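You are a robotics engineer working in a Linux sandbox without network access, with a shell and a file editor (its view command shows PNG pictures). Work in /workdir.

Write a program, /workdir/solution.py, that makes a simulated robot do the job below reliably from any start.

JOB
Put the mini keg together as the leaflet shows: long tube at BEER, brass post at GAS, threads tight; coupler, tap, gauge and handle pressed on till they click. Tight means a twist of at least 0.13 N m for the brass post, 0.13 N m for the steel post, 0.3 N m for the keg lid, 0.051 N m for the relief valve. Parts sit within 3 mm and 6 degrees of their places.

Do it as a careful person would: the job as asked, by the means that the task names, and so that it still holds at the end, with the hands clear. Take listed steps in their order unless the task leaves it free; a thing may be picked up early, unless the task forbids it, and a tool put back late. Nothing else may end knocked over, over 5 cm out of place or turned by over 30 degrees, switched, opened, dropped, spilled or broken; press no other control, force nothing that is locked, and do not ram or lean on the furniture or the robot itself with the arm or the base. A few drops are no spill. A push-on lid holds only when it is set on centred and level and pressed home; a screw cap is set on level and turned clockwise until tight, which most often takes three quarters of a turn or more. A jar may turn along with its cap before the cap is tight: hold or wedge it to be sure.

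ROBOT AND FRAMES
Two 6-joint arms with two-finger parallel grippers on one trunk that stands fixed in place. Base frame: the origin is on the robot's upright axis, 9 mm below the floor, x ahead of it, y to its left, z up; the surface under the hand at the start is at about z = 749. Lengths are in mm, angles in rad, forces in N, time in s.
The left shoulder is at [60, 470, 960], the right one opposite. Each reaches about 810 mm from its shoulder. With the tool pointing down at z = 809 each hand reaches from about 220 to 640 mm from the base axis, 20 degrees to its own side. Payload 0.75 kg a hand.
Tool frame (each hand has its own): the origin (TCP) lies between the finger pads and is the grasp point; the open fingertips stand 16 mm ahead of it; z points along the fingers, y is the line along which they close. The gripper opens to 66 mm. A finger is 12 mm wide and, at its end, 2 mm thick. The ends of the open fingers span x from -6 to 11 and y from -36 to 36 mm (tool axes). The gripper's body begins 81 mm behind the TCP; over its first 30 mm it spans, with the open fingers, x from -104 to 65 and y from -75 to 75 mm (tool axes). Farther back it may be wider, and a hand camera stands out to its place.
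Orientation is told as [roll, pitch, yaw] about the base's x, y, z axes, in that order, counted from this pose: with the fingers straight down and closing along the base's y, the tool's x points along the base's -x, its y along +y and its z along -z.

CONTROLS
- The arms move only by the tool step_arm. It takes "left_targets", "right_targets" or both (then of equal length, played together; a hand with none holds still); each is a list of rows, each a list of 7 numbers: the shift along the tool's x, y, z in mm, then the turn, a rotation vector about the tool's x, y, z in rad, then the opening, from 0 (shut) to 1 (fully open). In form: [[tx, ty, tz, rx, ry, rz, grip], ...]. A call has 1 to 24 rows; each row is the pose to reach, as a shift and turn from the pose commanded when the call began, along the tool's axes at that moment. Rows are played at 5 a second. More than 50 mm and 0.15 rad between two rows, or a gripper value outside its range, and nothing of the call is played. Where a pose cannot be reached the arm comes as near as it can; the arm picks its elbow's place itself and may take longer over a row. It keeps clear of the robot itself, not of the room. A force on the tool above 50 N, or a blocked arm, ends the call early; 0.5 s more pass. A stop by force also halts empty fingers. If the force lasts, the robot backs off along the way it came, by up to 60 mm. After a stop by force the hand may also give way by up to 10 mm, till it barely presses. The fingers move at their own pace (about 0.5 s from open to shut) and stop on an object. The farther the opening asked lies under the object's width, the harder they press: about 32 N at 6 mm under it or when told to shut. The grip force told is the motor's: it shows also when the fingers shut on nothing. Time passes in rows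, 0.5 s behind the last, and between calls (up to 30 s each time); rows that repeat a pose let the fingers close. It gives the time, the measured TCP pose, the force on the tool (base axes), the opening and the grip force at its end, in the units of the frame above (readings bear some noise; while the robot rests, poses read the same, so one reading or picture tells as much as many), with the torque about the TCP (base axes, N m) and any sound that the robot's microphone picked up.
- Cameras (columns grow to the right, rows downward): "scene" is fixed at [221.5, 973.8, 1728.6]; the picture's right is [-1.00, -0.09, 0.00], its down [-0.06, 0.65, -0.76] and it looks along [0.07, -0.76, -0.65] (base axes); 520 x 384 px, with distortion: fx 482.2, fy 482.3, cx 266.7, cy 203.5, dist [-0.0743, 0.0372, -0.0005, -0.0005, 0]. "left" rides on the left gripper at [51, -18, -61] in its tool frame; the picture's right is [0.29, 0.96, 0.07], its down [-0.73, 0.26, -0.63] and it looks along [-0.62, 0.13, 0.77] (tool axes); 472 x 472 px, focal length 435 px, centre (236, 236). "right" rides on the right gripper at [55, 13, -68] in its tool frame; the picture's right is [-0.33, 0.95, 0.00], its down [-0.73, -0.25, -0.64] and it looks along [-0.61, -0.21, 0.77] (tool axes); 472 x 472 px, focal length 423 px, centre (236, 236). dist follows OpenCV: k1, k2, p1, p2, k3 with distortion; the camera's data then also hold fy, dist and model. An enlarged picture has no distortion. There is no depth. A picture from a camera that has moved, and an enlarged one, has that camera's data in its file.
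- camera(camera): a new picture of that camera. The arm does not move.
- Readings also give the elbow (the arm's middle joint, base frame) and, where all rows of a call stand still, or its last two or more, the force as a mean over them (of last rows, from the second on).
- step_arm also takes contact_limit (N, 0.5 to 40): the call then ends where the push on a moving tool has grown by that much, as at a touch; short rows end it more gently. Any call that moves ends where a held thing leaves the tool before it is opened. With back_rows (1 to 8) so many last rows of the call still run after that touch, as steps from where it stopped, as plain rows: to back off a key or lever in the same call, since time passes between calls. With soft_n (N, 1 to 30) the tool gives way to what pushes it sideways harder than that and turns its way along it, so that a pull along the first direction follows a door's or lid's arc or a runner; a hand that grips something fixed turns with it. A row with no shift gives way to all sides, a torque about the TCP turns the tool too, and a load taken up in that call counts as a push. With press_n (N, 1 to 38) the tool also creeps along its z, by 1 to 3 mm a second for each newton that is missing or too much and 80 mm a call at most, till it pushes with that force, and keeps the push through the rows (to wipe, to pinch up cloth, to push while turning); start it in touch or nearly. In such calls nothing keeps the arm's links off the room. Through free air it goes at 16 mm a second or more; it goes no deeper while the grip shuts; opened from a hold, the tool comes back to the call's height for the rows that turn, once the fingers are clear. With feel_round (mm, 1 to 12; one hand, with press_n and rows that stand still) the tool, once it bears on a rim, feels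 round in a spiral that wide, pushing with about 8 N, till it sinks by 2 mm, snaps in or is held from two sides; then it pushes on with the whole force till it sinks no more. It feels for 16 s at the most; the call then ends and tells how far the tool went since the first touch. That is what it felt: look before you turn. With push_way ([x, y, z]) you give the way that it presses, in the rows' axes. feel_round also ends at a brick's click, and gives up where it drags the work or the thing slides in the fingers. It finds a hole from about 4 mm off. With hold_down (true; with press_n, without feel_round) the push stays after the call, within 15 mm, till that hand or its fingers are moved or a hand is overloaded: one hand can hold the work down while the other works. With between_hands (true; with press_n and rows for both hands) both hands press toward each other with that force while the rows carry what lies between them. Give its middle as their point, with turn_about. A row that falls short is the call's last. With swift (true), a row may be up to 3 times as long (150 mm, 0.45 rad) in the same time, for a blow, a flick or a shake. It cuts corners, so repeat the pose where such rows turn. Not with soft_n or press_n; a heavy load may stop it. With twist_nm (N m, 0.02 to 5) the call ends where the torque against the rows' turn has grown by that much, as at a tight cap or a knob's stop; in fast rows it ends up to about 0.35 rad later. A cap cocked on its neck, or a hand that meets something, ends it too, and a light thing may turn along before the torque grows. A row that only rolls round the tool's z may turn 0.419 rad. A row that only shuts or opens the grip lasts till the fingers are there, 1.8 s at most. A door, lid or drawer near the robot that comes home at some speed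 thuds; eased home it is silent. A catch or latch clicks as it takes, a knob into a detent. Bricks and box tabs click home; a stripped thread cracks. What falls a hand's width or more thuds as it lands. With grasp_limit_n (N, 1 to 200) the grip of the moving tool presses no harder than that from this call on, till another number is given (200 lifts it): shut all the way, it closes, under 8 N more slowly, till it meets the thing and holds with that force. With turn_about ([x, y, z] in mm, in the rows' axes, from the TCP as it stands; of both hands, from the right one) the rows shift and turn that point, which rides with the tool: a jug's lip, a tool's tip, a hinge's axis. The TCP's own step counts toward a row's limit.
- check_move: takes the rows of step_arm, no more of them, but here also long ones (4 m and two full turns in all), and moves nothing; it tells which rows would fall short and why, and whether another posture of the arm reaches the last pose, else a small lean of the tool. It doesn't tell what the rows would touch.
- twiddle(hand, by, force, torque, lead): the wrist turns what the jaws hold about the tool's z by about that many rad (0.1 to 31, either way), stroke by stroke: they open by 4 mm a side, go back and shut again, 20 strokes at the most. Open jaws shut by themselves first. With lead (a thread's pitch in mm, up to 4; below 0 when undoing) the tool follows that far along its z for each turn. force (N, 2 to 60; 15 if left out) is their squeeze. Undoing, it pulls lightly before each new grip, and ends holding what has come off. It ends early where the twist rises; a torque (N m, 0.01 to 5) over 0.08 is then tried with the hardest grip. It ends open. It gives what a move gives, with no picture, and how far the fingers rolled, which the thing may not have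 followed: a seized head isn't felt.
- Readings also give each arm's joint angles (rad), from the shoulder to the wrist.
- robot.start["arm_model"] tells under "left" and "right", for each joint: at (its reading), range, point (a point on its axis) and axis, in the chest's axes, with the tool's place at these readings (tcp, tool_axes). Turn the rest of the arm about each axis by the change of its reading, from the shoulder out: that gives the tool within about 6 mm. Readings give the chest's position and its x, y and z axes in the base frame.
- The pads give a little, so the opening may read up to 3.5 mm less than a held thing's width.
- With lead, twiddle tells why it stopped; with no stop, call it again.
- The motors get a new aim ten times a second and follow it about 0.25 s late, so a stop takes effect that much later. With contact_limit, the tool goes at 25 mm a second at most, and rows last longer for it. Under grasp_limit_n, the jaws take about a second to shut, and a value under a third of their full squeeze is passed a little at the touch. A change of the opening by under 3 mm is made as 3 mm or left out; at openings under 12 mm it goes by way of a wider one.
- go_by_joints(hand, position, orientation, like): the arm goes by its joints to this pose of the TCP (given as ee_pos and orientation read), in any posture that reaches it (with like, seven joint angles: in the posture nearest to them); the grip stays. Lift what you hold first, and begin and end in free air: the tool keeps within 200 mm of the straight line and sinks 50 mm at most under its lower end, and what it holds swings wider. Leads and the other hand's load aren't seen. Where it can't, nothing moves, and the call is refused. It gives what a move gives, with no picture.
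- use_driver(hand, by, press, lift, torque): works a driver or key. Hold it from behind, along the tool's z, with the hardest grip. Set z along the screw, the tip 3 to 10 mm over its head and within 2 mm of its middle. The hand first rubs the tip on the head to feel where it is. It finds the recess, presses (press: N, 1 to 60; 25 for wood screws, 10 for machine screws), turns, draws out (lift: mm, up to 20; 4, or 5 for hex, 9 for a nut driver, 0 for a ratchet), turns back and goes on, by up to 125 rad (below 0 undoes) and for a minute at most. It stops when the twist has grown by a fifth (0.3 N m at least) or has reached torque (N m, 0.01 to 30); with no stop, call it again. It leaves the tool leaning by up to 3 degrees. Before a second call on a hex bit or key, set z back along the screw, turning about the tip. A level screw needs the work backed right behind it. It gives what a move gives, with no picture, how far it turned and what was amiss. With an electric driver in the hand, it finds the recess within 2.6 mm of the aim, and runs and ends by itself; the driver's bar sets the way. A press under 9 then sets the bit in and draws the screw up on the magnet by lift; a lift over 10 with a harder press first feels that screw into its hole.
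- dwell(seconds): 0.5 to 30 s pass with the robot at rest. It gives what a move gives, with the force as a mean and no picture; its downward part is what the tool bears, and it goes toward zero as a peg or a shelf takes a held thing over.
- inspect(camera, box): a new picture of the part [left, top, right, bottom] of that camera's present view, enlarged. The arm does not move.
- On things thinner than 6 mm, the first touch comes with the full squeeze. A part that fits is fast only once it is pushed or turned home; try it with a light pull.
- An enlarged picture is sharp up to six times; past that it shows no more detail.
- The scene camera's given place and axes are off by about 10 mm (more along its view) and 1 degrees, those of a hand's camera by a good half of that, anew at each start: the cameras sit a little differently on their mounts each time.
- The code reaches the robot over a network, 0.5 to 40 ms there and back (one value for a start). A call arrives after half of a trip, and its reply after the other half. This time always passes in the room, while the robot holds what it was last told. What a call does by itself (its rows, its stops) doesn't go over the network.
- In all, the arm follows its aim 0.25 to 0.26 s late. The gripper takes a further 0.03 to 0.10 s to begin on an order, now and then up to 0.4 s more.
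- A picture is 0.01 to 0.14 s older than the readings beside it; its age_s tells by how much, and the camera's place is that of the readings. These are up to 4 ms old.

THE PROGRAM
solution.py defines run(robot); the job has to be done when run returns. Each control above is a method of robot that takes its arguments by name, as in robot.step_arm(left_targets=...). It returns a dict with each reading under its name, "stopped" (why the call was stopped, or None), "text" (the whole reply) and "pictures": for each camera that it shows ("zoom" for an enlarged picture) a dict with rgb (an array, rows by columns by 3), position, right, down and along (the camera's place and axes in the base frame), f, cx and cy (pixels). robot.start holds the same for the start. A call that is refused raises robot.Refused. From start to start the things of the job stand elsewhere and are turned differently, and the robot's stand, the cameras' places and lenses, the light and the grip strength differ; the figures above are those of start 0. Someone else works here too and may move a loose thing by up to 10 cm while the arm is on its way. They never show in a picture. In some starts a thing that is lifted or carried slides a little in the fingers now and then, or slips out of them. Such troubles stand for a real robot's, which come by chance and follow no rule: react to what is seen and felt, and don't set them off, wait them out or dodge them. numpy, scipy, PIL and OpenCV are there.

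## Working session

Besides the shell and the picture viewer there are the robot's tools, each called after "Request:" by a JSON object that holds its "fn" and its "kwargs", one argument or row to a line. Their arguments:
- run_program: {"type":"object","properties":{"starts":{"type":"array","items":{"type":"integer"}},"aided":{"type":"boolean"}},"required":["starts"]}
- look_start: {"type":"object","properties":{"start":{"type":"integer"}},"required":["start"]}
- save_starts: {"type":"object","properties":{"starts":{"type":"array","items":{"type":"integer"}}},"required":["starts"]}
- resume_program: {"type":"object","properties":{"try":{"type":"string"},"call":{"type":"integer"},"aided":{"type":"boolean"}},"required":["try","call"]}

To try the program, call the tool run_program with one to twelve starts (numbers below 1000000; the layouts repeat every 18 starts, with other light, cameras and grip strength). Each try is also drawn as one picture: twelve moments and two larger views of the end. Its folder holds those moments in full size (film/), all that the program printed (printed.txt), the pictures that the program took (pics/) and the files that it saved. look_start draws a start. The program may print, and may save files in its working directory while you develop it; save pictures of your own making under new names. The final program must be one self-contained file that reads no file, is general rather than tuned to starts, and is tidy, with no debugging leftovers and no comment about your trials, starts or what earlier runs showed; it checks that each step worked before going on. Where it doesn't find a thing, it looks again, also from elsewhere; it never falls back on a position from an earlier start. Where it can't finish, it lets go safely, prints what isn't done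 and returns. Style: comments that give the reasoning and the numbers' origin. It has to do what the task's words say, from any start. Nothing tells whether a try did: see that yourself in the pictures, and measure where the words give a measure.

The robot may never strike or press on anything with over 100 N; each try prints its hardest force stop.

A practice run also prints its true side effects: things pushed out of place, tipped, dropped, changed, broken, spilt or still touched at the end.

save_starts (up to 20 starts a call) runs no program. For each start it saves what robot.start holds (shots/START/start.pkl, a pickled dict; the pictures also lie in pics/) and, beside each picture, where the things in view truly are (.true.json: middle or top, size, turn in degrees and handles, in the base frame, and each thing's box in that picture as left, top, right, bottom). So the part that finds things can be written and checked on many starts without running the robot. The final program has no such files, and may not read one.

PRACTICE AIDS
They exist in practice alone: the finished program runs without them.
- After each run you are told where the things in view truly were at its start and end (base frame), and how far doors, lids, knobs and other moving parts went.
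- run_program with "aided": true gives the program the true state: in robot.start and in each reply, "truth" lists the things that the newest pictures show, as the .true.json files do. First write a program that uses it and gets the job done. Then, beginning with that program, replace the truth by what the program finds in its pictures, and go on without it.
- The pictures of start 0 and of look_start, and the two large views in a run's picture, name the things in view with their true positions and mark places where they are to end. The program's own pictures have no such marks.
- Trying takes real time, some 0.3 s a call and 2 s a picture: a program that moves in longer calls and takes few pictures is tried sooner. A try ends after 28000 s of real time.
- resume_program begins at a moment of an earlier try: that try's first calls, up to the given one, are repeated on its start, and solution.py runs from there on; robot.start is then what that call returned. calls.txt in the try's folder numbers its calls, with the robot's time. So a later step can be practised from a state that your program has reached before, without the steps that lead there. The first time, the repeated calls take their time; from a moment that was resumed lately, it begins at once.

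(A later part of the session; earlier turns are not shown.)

Request:
{"fn": "run_program", "kwargs": {
  "starts": [65,66,69,74,75,76,77,78,79,80,81,82],
  "aided": true
}}

```text
start 65: the program ran to its end; ended at 2203 s after 1684 calls; force stops 0; side effects: none; picture: runs/052_start65/film.png
truly, at the start (base frame, mm): mini keg middle [480.0, -27.0, 813.0], turned -145.0 degrees; short gas tube middle [420.0, 235.0, 754.0], turned -51.0 degrees; poppet middle [648.0, 229.0, 767.0], turned -158.0 degrees; long dip tube middle [673.0, 333.0, 808.0], turned -27.0 degrees; poppet middle [635.0, 177.0, 767.0], turned 71.0 degrees; lid seal middle [570.0, -192.0, 751.0], turned -93.0 degrees; brass post middle [424.0, 183.0, 742.0], turned 9.0 degrees; gas coupler middle [433.0, -195.0, 743.0], turned -5.0 degrees; steel post middle [530.0, 343.0, 747.0], turned 139.0 degrees; beer tap middle [330.0, -249.0, 741.0], turned -30.0 degrees; keg lid middle [545.0, 205.0, 743.0], turned -72.0 degrees; relief valve middle [519.0, 453.0, 740.0], turned 55.0 degrees; pressure gauge middle [484.0, -280.0, 740.0], turned -101.0 degrees; tap handle middle [383.0, -340.0, 741.0], turned -144.0 degrees; tube rack middle [653.0, 252.0, 745.0], turned -104.0 degrees
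truly, at the end (base frame, mm): mini keg middle [365.0, -18.0, 813.0], turned -86.0 degrees; short gas tube middle [360.0, 46.0, 868.0], turned -67.0 degrees; poppet middle [369.0, -83.0, 898.0], turned 156.0 degrees; long dip tube middle [369.0, -82.0, 818.0], turned 11.0 degrees; poppet middle [359.0, 46.0, 898.0], turned -17.0 degrees; brass post middle [360.0, 46.0, 896.0], turned -165.0 degrees; gas coupler middle [353.0, 46.0, 921.0], turned -86.0 degrees; steel post middle [369.0, -82.0, 896.0], turned -121.0 degrees; beer tap middle [353.0, -83.0, 921.0], turned -85.0 degrees; keg lid middle [365.0, -18.0, 894.0], turned -69.0 degrees; relief valve middle [365.0, -18.0, 913.0], turned 53.0 degrees; pressure gauge middle [360.0, 46.0, 965.0], turned -86.0 degrees; tap handle middle [369.0, -82.0, 970.0], turned -94.0 degrees
DONE
calls 1684 clock 2203.2 cpu 281 wall 2919

start 66: the program ran to its end; ended at 2768 s after 1934 calls; force stops 0; side effects: none; picture: runs/052_start66/film.png
truly, at the start (base frame, mm): mini keg middle [384.0, -101.0, 819.0], turned 55.0 degrees; short gas tube middle [558.0, 210.0, 759.0], turned -65.0 degrees; poppet middle [461.0, 186.0, 773.0], turned 15.0 degrees; long dip tube middle [443.0, 293.0, 814.0], turned -152.0 degrees; poppet middle [470.0, 132.0, 773.0], turned -146.0 degrees; lid seal middle [501.0, -263.0, 756.0], turned -89.0 degrees; gas coupler middle [614.0, 5.0, 749.0], turned 3.0 degrees; steel post middle [303.0, 91.0, 747.0], turned -178.0 degrees; beer tap middle [418.0, -464.0, 746.0], turned -28.0 degrees; keg lid middle [316.0, 194.0, 749.0], turned -114.0 degrees; relief valve middle [357.0, 100.0, 746.0], turned 27.0 degrees; pressure gauge middle [577.0, -267.0, 745.0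], turned 41.0 degrees; tap handle middle [424.0, -374.0, 746.0], turned 31.0 degrees; tube rack middle [457.0, 210.0, 751.0], turned -80.0 degrees; drying board middle [502.0, -332.0, 746.0], turned -89.0 degrees
truly, at the end (base frame, mm): mini keg middle [289.0, -95.0, 819.0], turned 26.0 degrees; short gas tube middle [231.0, -124.0, 875.0], turned -11.0 degrees; poppet middle [231.0, -124.0, 906.0], turned 100.0 degrees; long dip tube middle [348.0, -67.0, 824.0], turned -172.0 degrees; poppet middle [348.0, -68.0, 906.0], turned -58.0 degrees; lid seal middle [290.0, -95.0, 887.0], turned -141.0 degrees; brass post middle [230.0, -124.0, 904.0], turned 21.0 degrees; gas coupler middle [233.0, -130.0, 930.0], turned 25.0 degrees; steel post middle [348.0, -67.0, 904.0], turned -54.0 degrees; beer tap middle [355.0, -82.0, 930.0], turned 26.0 degrees; keg lid middle [289.0, -95.0, 902.0], turned -91.0 degrees; relief valve middle [289.0, -95.0, 921.0], turned 9.0 degrees; pressure gauge middle [230.0, -124.0, 974.0], turned 27.0 degrees; tap handle middle [348.0, -67.0, 979.0], turned 40.0 degrees; drying board middle [502.0, -332.0, 746.0], turned -89.0 degrees; tube rack middle [456.0, 211.0, 751.0], turned -80.0 degrees
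DONE
calls 1934 clock 2767.8 cpu 355 wall 3130

start 69: the program ran to its end; ended at 2176 s after 1520 calls; force stops 0; side effects: none; picture: runs/052_start69/film.png
truly, at the start (base frame, mm): mini keg middle [473.0, 62.0, 821.0], turned -8.0 degrees; short gas tube middle [631.0, 314.0, 759.0], turned -110.0 degrees; poppet middle [513.0, 311.0, 773.0], turned 12.0 degrees; long dip tube middle [513.0, 424.0, 816.0], turned -59.0 degrees; poppet middle [513.0, 255.0, 773.0], turned -123.0 degrees; lid seal middle [409.0, -233.0, 756.0], turned -71.0 degrees; brass post middle [437.0, 375.0, 746.0], turned -4.0 degrees; gas coupler middle [323.0, 53.0, 748.0], turned 179.0 degrees; steel post middle [320.0, 127.0, 746.0], turned -78.0 degrees; beer tap middle [307.0, -81.0, 745.0], turned 152.0 degrees; keg lid middle [283.0, 402.0, 747.0], turned -110.0 degrees; relief valve middle [263.0, 313.0, 744.0], turned -70.0 degrees; pressure gauge middle [449.0, -339.0, 754.0], turned 74.0 degrees; tap handle middle [534.0, -100.0, 745.0], turned -127.0 degrees; tube rack middle [513.0, 337.0, 750.0], turned -90.0 degrees; drying board middle [431.0, -301.0, 745.0], turned -71.0 degrees
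truly, at the end (base frame, mm): mini keg middle [297.0, 105.0, 821.0], turned -25.0 degrees; short gas tube middle [236.0, 134.0, 879.0], turned -176.0 degrees; poppet middle [358.0, 75.0, 911.0], turned 31.0 degrees; poppet middle [236.0, 133.0, 911.0], turned -178.0 degrees; lid seal middle [297.0, 105.0, 891.0], turned 130.0 degrees; brass post middle [236.0, 134.0, 909.0], turned 49.0 degrees; gas coupler middle [233.0, 127.0, 935.0], turned -25.0 degrees; steel post middle [359.0, 76.0, 909.0], turned -87.0 degrees; beer tap middle [351.0, 60.0, 935.0], turned -25.0 degrees; keg lid middle [297.0, 105.0, 907.0], turned -118.0 degrees; relief valve middle [297.0, 105.0, 926.0], turned -151.0 degrees; pressure gauge middle [236.0, 134.0, 982.0], turned -25.0 degrees; tap handle middle [359.0, 76.0, 987.0], turned -48.0 degrees; drying board middle [431.0, -301.0, 745.0], turned -71.0 degrees; tube rack middle [512.0, 337.0, 750.0], turned -90.0 degrees
DONE
calls 1520 clock 2175.8 cpu 270 wall 2660

start 74: the program ran to its end; ended at 2202 s after 1533 calls; force stops 0; side effects: none; picture: runs/052_start74/film.png
truly, at the start (base frame, mm): mini keg middle [411.0, -19.0, 812.0], turned -140.0 degrees; short gas tube middle [456.0, 328.0, 758.0], turned -140.0 degrees; poppet middle [445.0, 277.0, 768.0], turned 98.0 degrees; long dip tube middle [467.0, 380.0, 807.0], turned 155.0 degrees; poppet middle [434.0, 225.0, 768.0], turned 94.0 degrees; lid seal middle [506.0, -168.0, 751.0], turned -94.0 degrees; brass post middle [352.0, 130.0, 742.0], turned -147.0 degrees; gas coupler middle [253.0, -196.0, 744.0], turned 154.0 degrees; steel post middle [297.0, 156.0, 742.0], turned -178.0 degrees; beer tap middle [296.0, -329.0,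 742.0], turned -24.0 degrees; keg lid middle [208.0, 207.0, 744.0], turned 167.0 degrees; relief valve middle [521.0, -306.0, 750.0], turned -67.0 degrees; pressure gauge middle [270.0, 281.0, 740.0], turned -55.0 degrees; tap handle middle [490.0, -416.0, 741.0], turned -20.0 degrees; tube rack middle [450.0, 300.0, 746.0], turned -102.0 degrees; drying board middle [501.0, -235.0, 741.0], turned -94.0 degrees
truly, at the end (base frame, mm): mini keg middle [292.0, -22.0, 812.0], turned -109.0 degrees; short gas tube middle [313.0, 38.0, 866.0], turned 123.0 degrees; poppet middle [272.0, -82.0, 896.0], turned 33.0 degrees; long dip tube middle [272.0, -82.0, 817.0], turned -133.0 degrees; poppet middle [313.0, 37.0, 896.0], turned 1.0 degrees; lid seal middle [292.0, -22.0, 878.0], turned -83.0 degrees; brass post middle [313.0, 38.0, 894.0], turned 172.0 degrees; gas coupler middle [306.0, 40.0, 919.0], turned -109.0 degrees; steel post middle [271.0, -82.0, 894.0], turned -98.0 degrees; beer tap middle [256.0, -76.0, 919.0], turned -109.0 degrees; keg lid middle [292.0, -22.0, 892.0], turned -152.0 degrees; relief valve middle [292.0, -22.0, 910.0], turned -25.0 degrees; pressure gauge middle [313.0, 38.0, 962.0], turned -109.0 degrees; tap handle middle [271.0, -82.0, 967.0], turned -42.0 degrees; tube rack middle [449.0, 300.0, 746.0], turned -103.0 degrees; drying board middle [501.0, -235.0, 741.0], turned -94.0 degrees
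DONE
calls 1533 clock 2201.7 cpu 319 wall 2855

start 75: the program ran to its end; ended at 2411 s after 1688 calls; force stops 0; side effects: none; picture: runs/052_start75/film.png
truly, at the start (base frame, mm): mini keg middle [530.0, 7.0, 839.0], turned 52.0 degrees; short gas tube middle [607.0, 233.0, 774.0], turned -171.0 degrees; poppet middle [523.0, 223.0, 789.0], turned -32.0 degrees; long dip tube middle [530.0, 341.0, 833.0], turned 154.0 degrees; poppet middle [520.0, 164.0, 789.0], turned -31.0 degrees; lid seal middle [497.0, -219.0, 771.0], turned -77.0 degrees; brass post middle [322.0, 40.0, 760.0], turned -82.0 degrees; gas coupler middle [645.0, -374.0, 762.0], turned -92.0 degrees; steel post middle [344.0, 253.0, 760.0], turned -81.0 degrees; beer tap middle [320.0, -138.0, 760.0], turned -30.0 degrees; keg lid middle [539.0, 455.0, 762.0], turned 109.0 degrees; relief valve middle [394.0, 242.0, 759.0], turned -60.0 degrees; pressure gauge middle [384.0, -234.0, 758.0], turned -19.0 degrees; tap handle middle [450.0, -377.0, 760.0], turned -122.0 degrees; tube rack middle [525.0, 250.0, 765.0], turned -93.0 degrees; drying board middle [514.0, -292.0, 759.0], turned -77.0 degrees
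truly, at the end (base frame, mm): mini keg middle [347.0, 13.0, 839.0], turned 63.0 degrees; short gas tube middle [315.0, -50.0, 899.0], turned -87.0 degrees; poppet middle [378.0, 75.0, 932.0], turned -56.0 degrees; poppet middle [315.0, -50.0, 932.0], turned 48.0 degrees; gas coupler middle [322.0, -54.0, 958.0], turned 63.0 degrees; steel post middle [378.0, 76.0, 930.0], turned 78.0 degrees; beer tap middle [395.0, 68.0, 958.0], turned 64.0 degrees; keg lid middle [347.0, 13.0, 928.0], turned -89.0 degrees; relief valve middle [347.0, 13.0, 948.0], turned -163.0 degrees; pressure gauge middle [315.0, -50.0, 1006.0], turned 63.0 degrees; tap handle middle [378.0, 76.0, 1011.0], turned 71.0 degrees; drying board middle [514.0, -292.0, 759.0], turned -77.0 degrees; tube rack middle [524.0, 246.0, 765.0], turned -94.0 degrees
DONE
calls 1688 clock 2411.3 cpu 318 wall 2833

start 76: the program ran to its end; ended at 2072 s after 1566 calls; force stops 0; side effects: none; picture: runs/052_start76/film.png
truly, at the start (base frame, mm): mini keg middle [507.0, 42.0, 814.0], turned -4.0 degrees; short gas tube middle [546.0, 306.0, 754.0], turned -67.0 degrees; poppet middle [493.0, 278.0, 768.0], turned -135.0 degrees; long dip tube middle [463.0, 382.0, 809.0], turned -6.0 degrees; poppet middle [508.0, 226.0, 768.0], turned 69.0 degrees; lid seal middle [487.0, -159.0, 751.0], turned -88.0 degrees; brass post middle [400.0, 331.0, 742.0], turned 146.0 degrees; gas coupler middle [459.0, -402.0, 744.0], turned -2.0 degrees; steel post middle [326.0, 141.0, 742.0], turned -68.0 degrees; beer tap middle [581.0, -227.0, 741.0], turned 82.0 degrees; keg lid middle [289.0, 404.0, 744.0], turned 165.0 degrees; pressure gauge middle [565.0, -409.0, 740.0], turned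 -141.0 degrees; tap handle middle [418.0, -264.0, 741.0], turned -59.0 degrees; drying board middle [489.0, -228.0, 741.0], turned -88.0 degrees; tube rack middle [486.0, 302.0, 746.0], turned -74.0 degrees
truly, at the end (base frame, mm): mini keg middle [288.0, -37.0, 814.0], turned -7.0 degrees; short gas tube middle [224.0, -30.0, 869.0], turned -96.0 degrees; poppet middle [224.0, -30.0, 900.0], turned -149.0 degrees; long dip tube middle [352.0, -45.0, 819.0], turned -34.0 degrees; poppet middle [352.0, -46.0, 900.0], turned -79.0 degrees; lid seal middle [288.0, -38.0, 881.0], turned -81.0 degrees; brass post middle [224.0, -29.0, 898.0], turned -159.0 degrees; gas coupler middle [223.0, -36.0, 923.0], turned -6.0 degrees; steel post middle [352.0, -46.0, 898.0], turned -159.0 degrees; beer tap middle [350.0, -62.0, 923.0], turned -7.0 degrees; keg lid middle [288.0, -37.0, 896.0], turned 100.0 degrees; relief valve middle [288.0, -37.0, 914.0], turned 111.0 degrees; pressure gauge middle [224.0, -29.0, 968.0], turned -7.0 degrees; tap handle middle [352.0, -46.0, 972.0], turned -90.0 degrees; tube rack middle [485.0, 302.0, 746.0], turned -74.0 degrees; drying board middle [489.0, -228.0, 741.0], turned -88.0 degrees
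DONE
calls 1566 clock 2072.3 cpu 210 wall 2590

start 77: the program ran to its end; ended at 2238 s after 1677 calls; force stops 0; side effects: none; picture: runs/052_start77/film.png
truly, at the start (base frame, mm): mini keg middle [319.0, 143.0, 825.0], turned -105.0 degrees; short gas tube middle [305.0, 414.0, 761.0], turned 95.0 degrees; poppet middle [590.0, 302.0, 776.0], turned -106.0 degrees; long dip tube middle [630.0, 409.0, 819.0], turned 53.0 degrees; poppet middle [570.0, 248.0, 776.0], turned -50.0 degrees; lid seal middle [413.0, -66.0, 758.0], turned -99.0 degrees; brass post middle [459.0, 320.0, 748.0], turned -123.0 degrees; gas coupler middle [258.0, -29.0, 750.0], turned -165.0 degrees; steel post middle [457.0, 424.0, 748.0], turned 66.0 degrees; beer tap middle [337.0, -323.0, 748.0], turned -23.0 degrees; keg lid middle [283.0, 521.0, 750.0], turned 162.0 degrees; pressure gauge middle [338.0, -110.0, 746.0], turned 74.0 degrees; tap handle middle [485.0, -157.0, 748.0], turned -169.0 degrees; drying board middle [401.0, -139.0, 747.0], turned -99.0 degrees; mini keg leaflet middle [647.0, -214.0, 867.0], turned -93.0 degrees; tube rack middle [599.0, 326.0, 753.0], turned -110.0 degrees
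truly, at the end (base frame, mm): mini keg middle [315.0, 140.0, 825.0], turned -35.0 degrees; short gas tube middle [258.0, 179.0, 884.0], turned 100.0 degrees; poppet middle [370.0, 100.0, 916.0], turned -155.0 degrees; long dip tube middle [371.0, 100.0, 830.0], turned -100.0 degrees; poppet middle [258.0, 178.0, 916.0], turned -159.0 degrees; brass post middle [258.0, 179.0, 914.0], turned 51.0 degrees; gas coupler middle [254.0, 173.0, 941.0], turned -34.0 degrees; steel post middle [371.0, 100.0, 914.0], turned 50.0 degrees; beer tap middle [361.0, 86.0, 941.0], turned -35.0 degrees; keg lid middle [315.0, 140.0, 912.0], turned 18.0 degrees; pressure gauge middle [258.0, 179.0, 988.0], turned -32.0 degrees; tap handle middle [371.0, 100.0, 993.0], turned -52.0 degrees
DONE
calls 1677 clock 2238.2 cpu 301 wall 2798

start 78: the program ran to its end; ended at 2253 s after 1596 calls; force stops 0; side effects: none; picture: runs/052_start78/film.png
truly, at the start (base frame, mm): mini keg middle [397.0, -79.0, 828.0], turned -3.0 degrees; short gas tube middle [527.0, 195.0, 766.0], turned 8.0 degrees; poppet middle [565.0, 129.0, 781.0], turned 128.0 degrees; long dip tube middle [571.0, 241.0, 823.0], turned -124.0 degrees; poppet middle [562.0, 73.0, 781.0], turned -177.0 degrees; lid seal middle [537.0, -373.0, 763.0], turned -93.0 degrees; brass post middle [310.0, 89.0, 753.0], turned 19.0 degrees; gas coupler middle [416.0, -289.0, 755.0], turned -106.0 degrees; steel post middle [635.0, -108.0, 753.0], turned 69.0 degrees; beer tap middle [315.0, -262.0, 753.0], turned 151.0 degrees; keg lid middle [345.0, 282.0, 755.0], turned 112.0 degrees; relief valve middle [354.0, 178.0, 752.0], turned 122.0 degrees; pressure gauge middle [526.0, -263.0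, 751.0], turned -111.0 degrees; tap handle middle [399.0, -416.0, 753.0], turned 176.0 degrees; tube rack middle [566.0, 154.0, 758.0], turned -93.0 degrees; drying board middle [533.0, -444.0, 752.0], turned -93.0 degrees
truly, at the end (base frame, mm): mini keg middle [288.0, -102.0, 828.0], turned -4.0 degrees; short gas tube middle [221.0, -98.0, 886.0], turned 2.0 degrees; poppet middle [221.0, -97.0, 918.0], turned 94.0 degrees; long dip tube middle [356.0, -107.0, 833.0], turned -158.0 degrees; poppet middle [356.0, -106.0, 918.0], turned 164.0 degrees; lid seal middle [287.0, -103.0, 898.0], turned -38.0 degrees; gas coupler middle [220.0, -105.0, 942.0], turned -4.0 degrees; steel post middle [355.0, -107.0, 916.0], turned 161.0 degrees; beer tap middle [354.0, -124.0, 942.0], turned -4.0 degrees; keg lid middle [288.0, -102.0, 914.0], turned 146.0 degrees; relief valve middle [288.0, -102.0, 933.0], turned -170.0 degrees; pressure gauge middle [221.0, -98.0, 988.0], turned -4.0 degrees; tap handle middle [355.0, -107.0, 993.0], turned -44.0 degrees; drying board middle [533.0, -444.0, 752.0], turned -93.0 degrees
DONE
calls 1596 clock 2252.7 cpu 208 wall 2699

start 79: the program ran to its end; ended at 2166 s after 1564 calls; force stops 0; side effects: none; picture: runs/052_start79/film.png
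truly, at the start (base frame, mm): mini keg middle [319.0, 37.0, 825.0], turned -175.0 degrees; short gas tube middle [326.0, 323.0, 760.0], turned 88.0 degrees; poppet middle [557.0, 260.0, 775.0], turned 30.0 degrees; long dip tube middle [535.0, 376.0, 819.0], turned -54.0 degrees; poppet middle [568.0, 203.0, 775.0], turned -33.0 degrees; lid seal middle [486.0, -172.0, 757.0], turned -75.0 degrees; brass post middle [372.0, 235.0, 753.0], turned -105.0 degrees; gas coupler middle [567.0, 58.0, 749.0], turned 172.0 degrees; steel post middle [432.0, 257.0, 747.0], turned -74.0 degrees; beer tap middle [317.0, -358.0, 746.0], turned 79.0 degrees; keg lid middle [316.0, 408.0, 748.0], turned -104.0 degrees; relief valve middle [324.0, 239.0, 745.0], turned -104.0 degrees; pressure gauge middle [415.0, -196.0, 745.0], turned -71.0 degrees; tap handle middle [416.0, -134.0, 746.0], turned 73.0 degrees; drying board middle [505.0, -244.0, 746.0], turned -75.0 degrees; tube rack middle [552.0, 287.0, 751.0], turned -79.0 degrees
truly, at the end (base frame, mm): mini keg middle [317.0, 48.0, 825.0], turned -176.0 degrees; short gas tube middle [387.0, 53.0, 885.0], turned 122.0 degrees; poppet middle [387.0, 53.0, 918.0], turned 23.0 degrees; long dip tube middle [247.0, 42.0, 830.0], turned -105.0 degrees; poppet middle [247.0, 42.0, 918.0], turned -95.0 degrees; lid seal middle [316.0, 48.0, 898.0], turned -54.0 degrees; brass post middle [387.0, 53.0, 916.0], turned -61.0 degrees; gas coupler middle [386.0, 61.0, 944.0], turned -176.0 degrees; steel post middle [246.0, 43.0, 916.0], turned -165.0 degrees; beer tap middle [245.0, 60.0, 944.0], turned -175.0 degrees; keg lid middle [317.0, 48.0, 914.0], turned 159.0 degrees; relief valve middle [317.0, 48.0, 934.0],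 turned -98.0 degrees; pressure gauge middle [387.0, 53.0, 992.0], turned -176.0 degrees; tap handle middle [246.0, 43.0, 997.0], turned -54.0 degrees; drying board middle [505.0, -244.0, 746.0], turned -75.0 degrees; tube rack middle [551.0, 287.0, 751.0], turned -79.0 degrees
DONE
calls 1564 clock 2165.5 cpu 289 wall 2758

start 80: the program ran to its end; ended at 1141 s after 751 calls; force stops 2, the hardest at 93 N; side effects: none; picture: runs/052_start80/film.png
truly, at the start (base frame, mm): mini keg middle [425.0, -139.0, 815.0], turned 12.0 degrees; short gas tube middle [660.0, 63.0, 756.0], turned -74.0 degrees; poppet middle [480.0, 141.0, 770.0], turned -61.0 degrees; long dip tube middle [562.0, 210.0, 810.0], turned -108.0 degrees; poppet middle [439.0, 107.0, 770.0], turned -113.0 degrees; lid seal middle [411.0, -343.0, 753.0], turned -105.0 degrees; brass post middle [297.0, -19.0, 744.0], turned 100.0 degrees; gas coupler middle [489.0, -357.0, 746.0], turned -112.0 degrees; steel post middle [389.0, 76.0, 744.0], turned -150.0 degrees; beer tap middle [464.0, -497.0, 743.0], turned -24.0 degrees; keg lid middle [410.0, 275.0, 745.0], turned -97.0 degrees; relief valve middle [292.0, 93.0, 743.0], turned 34.0 degrees; pressure gauge middle [246.0, -586.0, 742.0], turned 53.0 degrees; tap handle middle [407.0, -559.0, 743.0], turned -43.0 degrees; tube rack middle [499.0, 157.0, 748.0], turned -140.0 degrees; drying board middle [393.0, -408.0, 743.0], turned -105.0 degrees
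truly, at the end (base frame, mm): mini keg middle [474.0, -484.0, 820.0], turned 161.0 degrees; short gas tube middle [538.0, -506.0, 871.0], turned 125.0 degrees; poppet middle [515.0, -96.0, 739.0], turned 111.0 degrees; long dip tube middle [420.0, -464.0, 830.0], turned 13.0 degrees; poppet middle [540.0, -507.0, 901.0], turned -158.0 degrees; lid seal middle [446.0, -346.0, 750.0], turned -90.0 degrees; brass post middle [539.0, -507.0, 899.0], turned 71.0 degrees; gas coupler middle [495.0, -355.0, 746.0], turned -130.0 degrees; steel post middle [389.0, 76.0, 744.0], turned -150.0 degrees; keg lid middle [410.0, 275.0, 745.0], turned -97.0 degrees; relief valve middle [292.0, 93.0, 743.0], turned 34.0 degrees; pressure gauge middle [246.0, -586.0, 742.0], turned 53.0 degrees; tap handle middle [427.0, -647.0, 743.0], turned -94.0 degrees; drying board middle [400.0, -402.0, 743.0], turned -111.0 degrees; mini keg leaflet middle [658.0, -540.0, 874.0], turned -100.0 degrees
GAVE UP the keg is not found brass post
calls 751 clock 1141.4 cpu 156 wall 1552

start 81: the program ran to its end; ended at 2783 s after 1940 calls; force stops 0; side effects: none; picture: runs/052_start81/film.png
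truly, at the start (base frame, mm): mini keg middle [515.0, -3.0, 830.0], turned -101.0 degrees; short gas tube middle [732.0, 255.0, 769.0], turned 118.0 degrees; poppet middle [516.0, 197.0, 783.0], turned -76.0 degrees; long dip tube middle [538.0, 305.0, 825.0], turned -126.0 degrees; poppet middle [505.0, 144.0, 783.0], turned 30.0 degrees; lid seal middle [522.0, -235.0, 766.0], turned -75.0 degrees; brass post middle [427.0, 120.0, 757.0], turned -178.0 degrees; gas coupler middle [359.0, 112.0, 759.0], turned -18.0 degrees; steel post middle [379.0, 181.0, 757.0], turned -120.0 degrees; beer tap middle [384.0, -251.0, 756.0], turned 18.0 degrees; keg lid middle [411.0, 425.0, 759.0], turned 110.0 degrees; relief valve middle [294.0, 35.0, 756.0], turned -143.0 degrees; pressure gauge middle [290.0, -73.0, 755.0], turned -125.0 degrees; tap handle middle [368.0, -328.0, 756.0], turned -101.0 degrees; drying board middle [541.0, -303.0, 756.0], turned -75.0 degrees; tube rack middle [521.0, 222.0, 761.0], turned -102.0 degrees
truly, at the end (base frame, mm): mini keg middle [324.0, -25.0, 830.0], turned -129.0 degrees; short gas tube middle [365.0, 27.0, 886.0], turned 6.0 degrees; poppet middle [365.0, 27.0, 917.0], turned -129.0 degrees; long dip tube middle [283.0, -76.0, 835.0], turned -97.0 degrees; poppet middle [282.0, -76.0, 917.0], turned 7.0 degrees; lid seal middle [324.0, -24.0, 898.0], turned -98.0 degrees; brass post middle [365.0, 27.0, 915.0], turned -173.0 degrees; gas coupler middle [359.0, 31.0, 941.0], turned -128.0 degrees; steel post middle [283.0, -76.0, 915.0], turned 171.0 degrees; beer tap middle [269.0, -66.0, 941.0], turned -125.0 degrees; keg lid middle [324.0, -25.0, 913.0], turned -176.0 degrees; relief valve middle [324.0, -25.0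, 932.0], turned -20.0 degrees; pressure gauge middle [365.0, 27.0, 986.0], turned -130.0 degrees; tap handle middle [283.0, -76.0, 991.0], turned -47.0 degrees; drying board middle [541.0, -303.0, 756.0], turned -75.0 degrees; tube rack middle [520.0, 222.0, 761.0], turned -102.0 degrees
DONE
calls 1940 clock 2782.6 cpu 275 wall 3247

start 82: the program ran to its end; ended at 2423 s after 1754 calls; force stops 0; side effects: none; picture: runs/052_start82/film.png
truly, at the start (base frame, mm): mini keg middle [551.0, 38.0, 819.0], turned -84.0 degrees; short gas tube middle [654.0, 258.0, 756.0], turned 96.0 degrees; poppet middle [475.0, 321.0, 771.0], turned -2.0 degrees; long dip tube middle [434.0, 428.0, 814.0], turned 130.0 degrees; poppet middle [495.0, 268.0, 771.0], turned 150.0 degrees; lid seal middle [561.0, -157.0, 753.0], turned -79.0 degrees; brass post middle [294.0, 98.0, 744.0], turned 99.0 degrees; gas coupler middle [342.0, -304.0, 745.0], turned 148.0 degrees; steel post middle [409.0, 164.0, 744.0], turned 109.0 degrees; beer tap middle [492.0, -303.0, 743.0], turned -75.0 degrees; keg lid middle [331.0, 321.0, 745.0], turned 20.0 degrees; relief valve middle [355.0, 242.0, 742.0], turned 115.0 degrees; pressure gauge middle [355.0, -193.0, 741.0], turned 164.0 degrees; tap handle middle [400.0, -83.0, 743.0], turned -59.0 degrees; tube rack middle [465.0, 345.0, 748.0], turned -69.0 degrees; drying board middle [576.0, -229.0, 742.0], turned -79.0 degrees
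truly, at the end (base frame, mm): mini keg middle [332.0, 18.0, 819.0], turned -84.0 degrees; short gas tube middle [325.0, 86.0, 878.0], turned 36.0 degrees; poppet middle [339.0, -50.0, 910.0], turned 95.0 degrees; long dip tube middle [339.0, -50.0, 824.0], turned -144.0 degrees; poppet middle [325.0, 86.0, 910.0], turned 96.0 degrees; steel post middle [338.0, -50.0, 908.0], turned 47.0 degrees; beer tap middle [321.0, -52.0, 935.0], turned -85.0 degrees; keg lid middle [332.0, 18.0, 906.0], turned -25.0 degrees; relief valve middle [332.0, 18.0, 925.0], turned -16.0 degrees; pressure gauge middle [325.0, 86.0, 982.0], turned -84.0 degrees; tap handle middle [338.0, -50.0, 987.0], turned 3.0 degrees; tube rack middle [463.0, 346.0, 748.0], turned -69.0 degrees
DONE
calls 1754 clock 2422.7 cpu 222 wall 2693
```

```bash
cd /workdir; tools/TT 052; ls runs | tail -15; wc -l src/*
```

```text
== 65: [long tube] #235 second view|[long tube] #242 second view|[gauge ] #1449 !gauge does not go on |

== 66: [long tube] #242 second view|[seal ] #840 >> row 11 (right hand): SLIP|[coupler ] #1505 >> row 8 (left hand): SLIP|

== 69: [long tube] #300 second view|[long tube] #308 second view|[long tube] #325 second view|[short tube] #363 second view|[short tube] #380 second view|

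== 74: [long tube] #233 second view|[long tube] #249 second view|[long tube] #265 second view|[long tube] #277 second view|[long tube] #293 second view|

== 75: [brass post] #501 !brass post is no longer where it was |[seal ] #972 !seal does not sit on its seat |

== 76: [long tube] #251 second view|[long tube] #259 second view|[short tube] #306 second view|[poppet ] #410 second view|[lid ] #876 !lid does not go on |

== 77: [long tube] #241 second view|[long tube] #249 second view|[long tube] #266 second view|[short tube] #300 second view|[short tube] #324 second view|

== 78: [long tube] #235 second view|[long tube] #249 second view|[brass post] #545 >> row 20 (right hand): SLIP|[steel post] #700 >> row 21 (right hand): SLIP|

== 79: [long tube] #206 second view|[long tube] #214 second view|[long tube] #222 second view|[long tube] #236 second view|[short tube] #290 second view|[short tube] #302 second view|[short tube] #312 second view|[coupler ] #1216 !left arm has no free way |[coupler ] #1225 !left arm has no free way |

== 80: [long tube] #279 second view|[long tube] #287 second view|[long tube] #303 second view|[poppet ] #391 second view|[brass post] #680 !brass post does not sit on its seat |[brass post] #697 !keg is no longer where it was |[brass post] #699 >> row 4 (right hand): the force on the tool passed its limit at |[brass post] #700 >> step_arm None {'stops so far': '1, the hardest at 50 N'}|[brass post] #701 >> step_arm None {'heard': 'thud', 'stops so far': '1, the hardes|[brass post] #702 >> step_arm None {'stops so far': '1, the hardest at 50 N'}|[brass post] #703 >> step_arm None {'stops so far': '1, the hardest at 50 N'}|[brass post] #705 >> step_arm None {'stops so far': '1, the hardest at 50 N'}|

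== 81: [] #258 >> row 6 (left hand): SLIP|[long tube] #407 second view|[long tube] #423 second view|[long tube] #433 second view|[long tube] #445 second view|[short tube] #496 second view|[short tube] #504 second view|[short tube] #513 second view|

== 82: [long tube] #297 second view|[long tube] #313 second view|[long tube] #329 second view|[long tube] #341 second view|[short tube] #411 second view|[brass post] #542 >> row 6 (left hand): SLIP|[handle ] #1575 >> row 6 (right hand): SLIP|

051_start71
051_start72
051_start73
052_start65
052_start66
052_start69
052_start74
052_start75
052_start76
052_start77
052_start78
052_start79
052_start80
052_start81
052_start82
    12 src/00_head.py
    92 src/10_geometry.py
   168 src/20_solids.py
   123 src/25_parts.py
   189 src/30_picture.py
   111 src/35_chain.py
   140 src/40_room.py
   333 src/45_arm.py
   113 src/50_calibration.py
   113 src/55_recognise.py
   138 src/57_survey.py
   188 src/60_grasps.py
   201 src/62_looking.py
   234 src/65_handling.py
   164 src/70_setting.py
   158 src/72_fastening.py
    82 src/75_keg.py
   111 src/80_job.py
  2670 total
```

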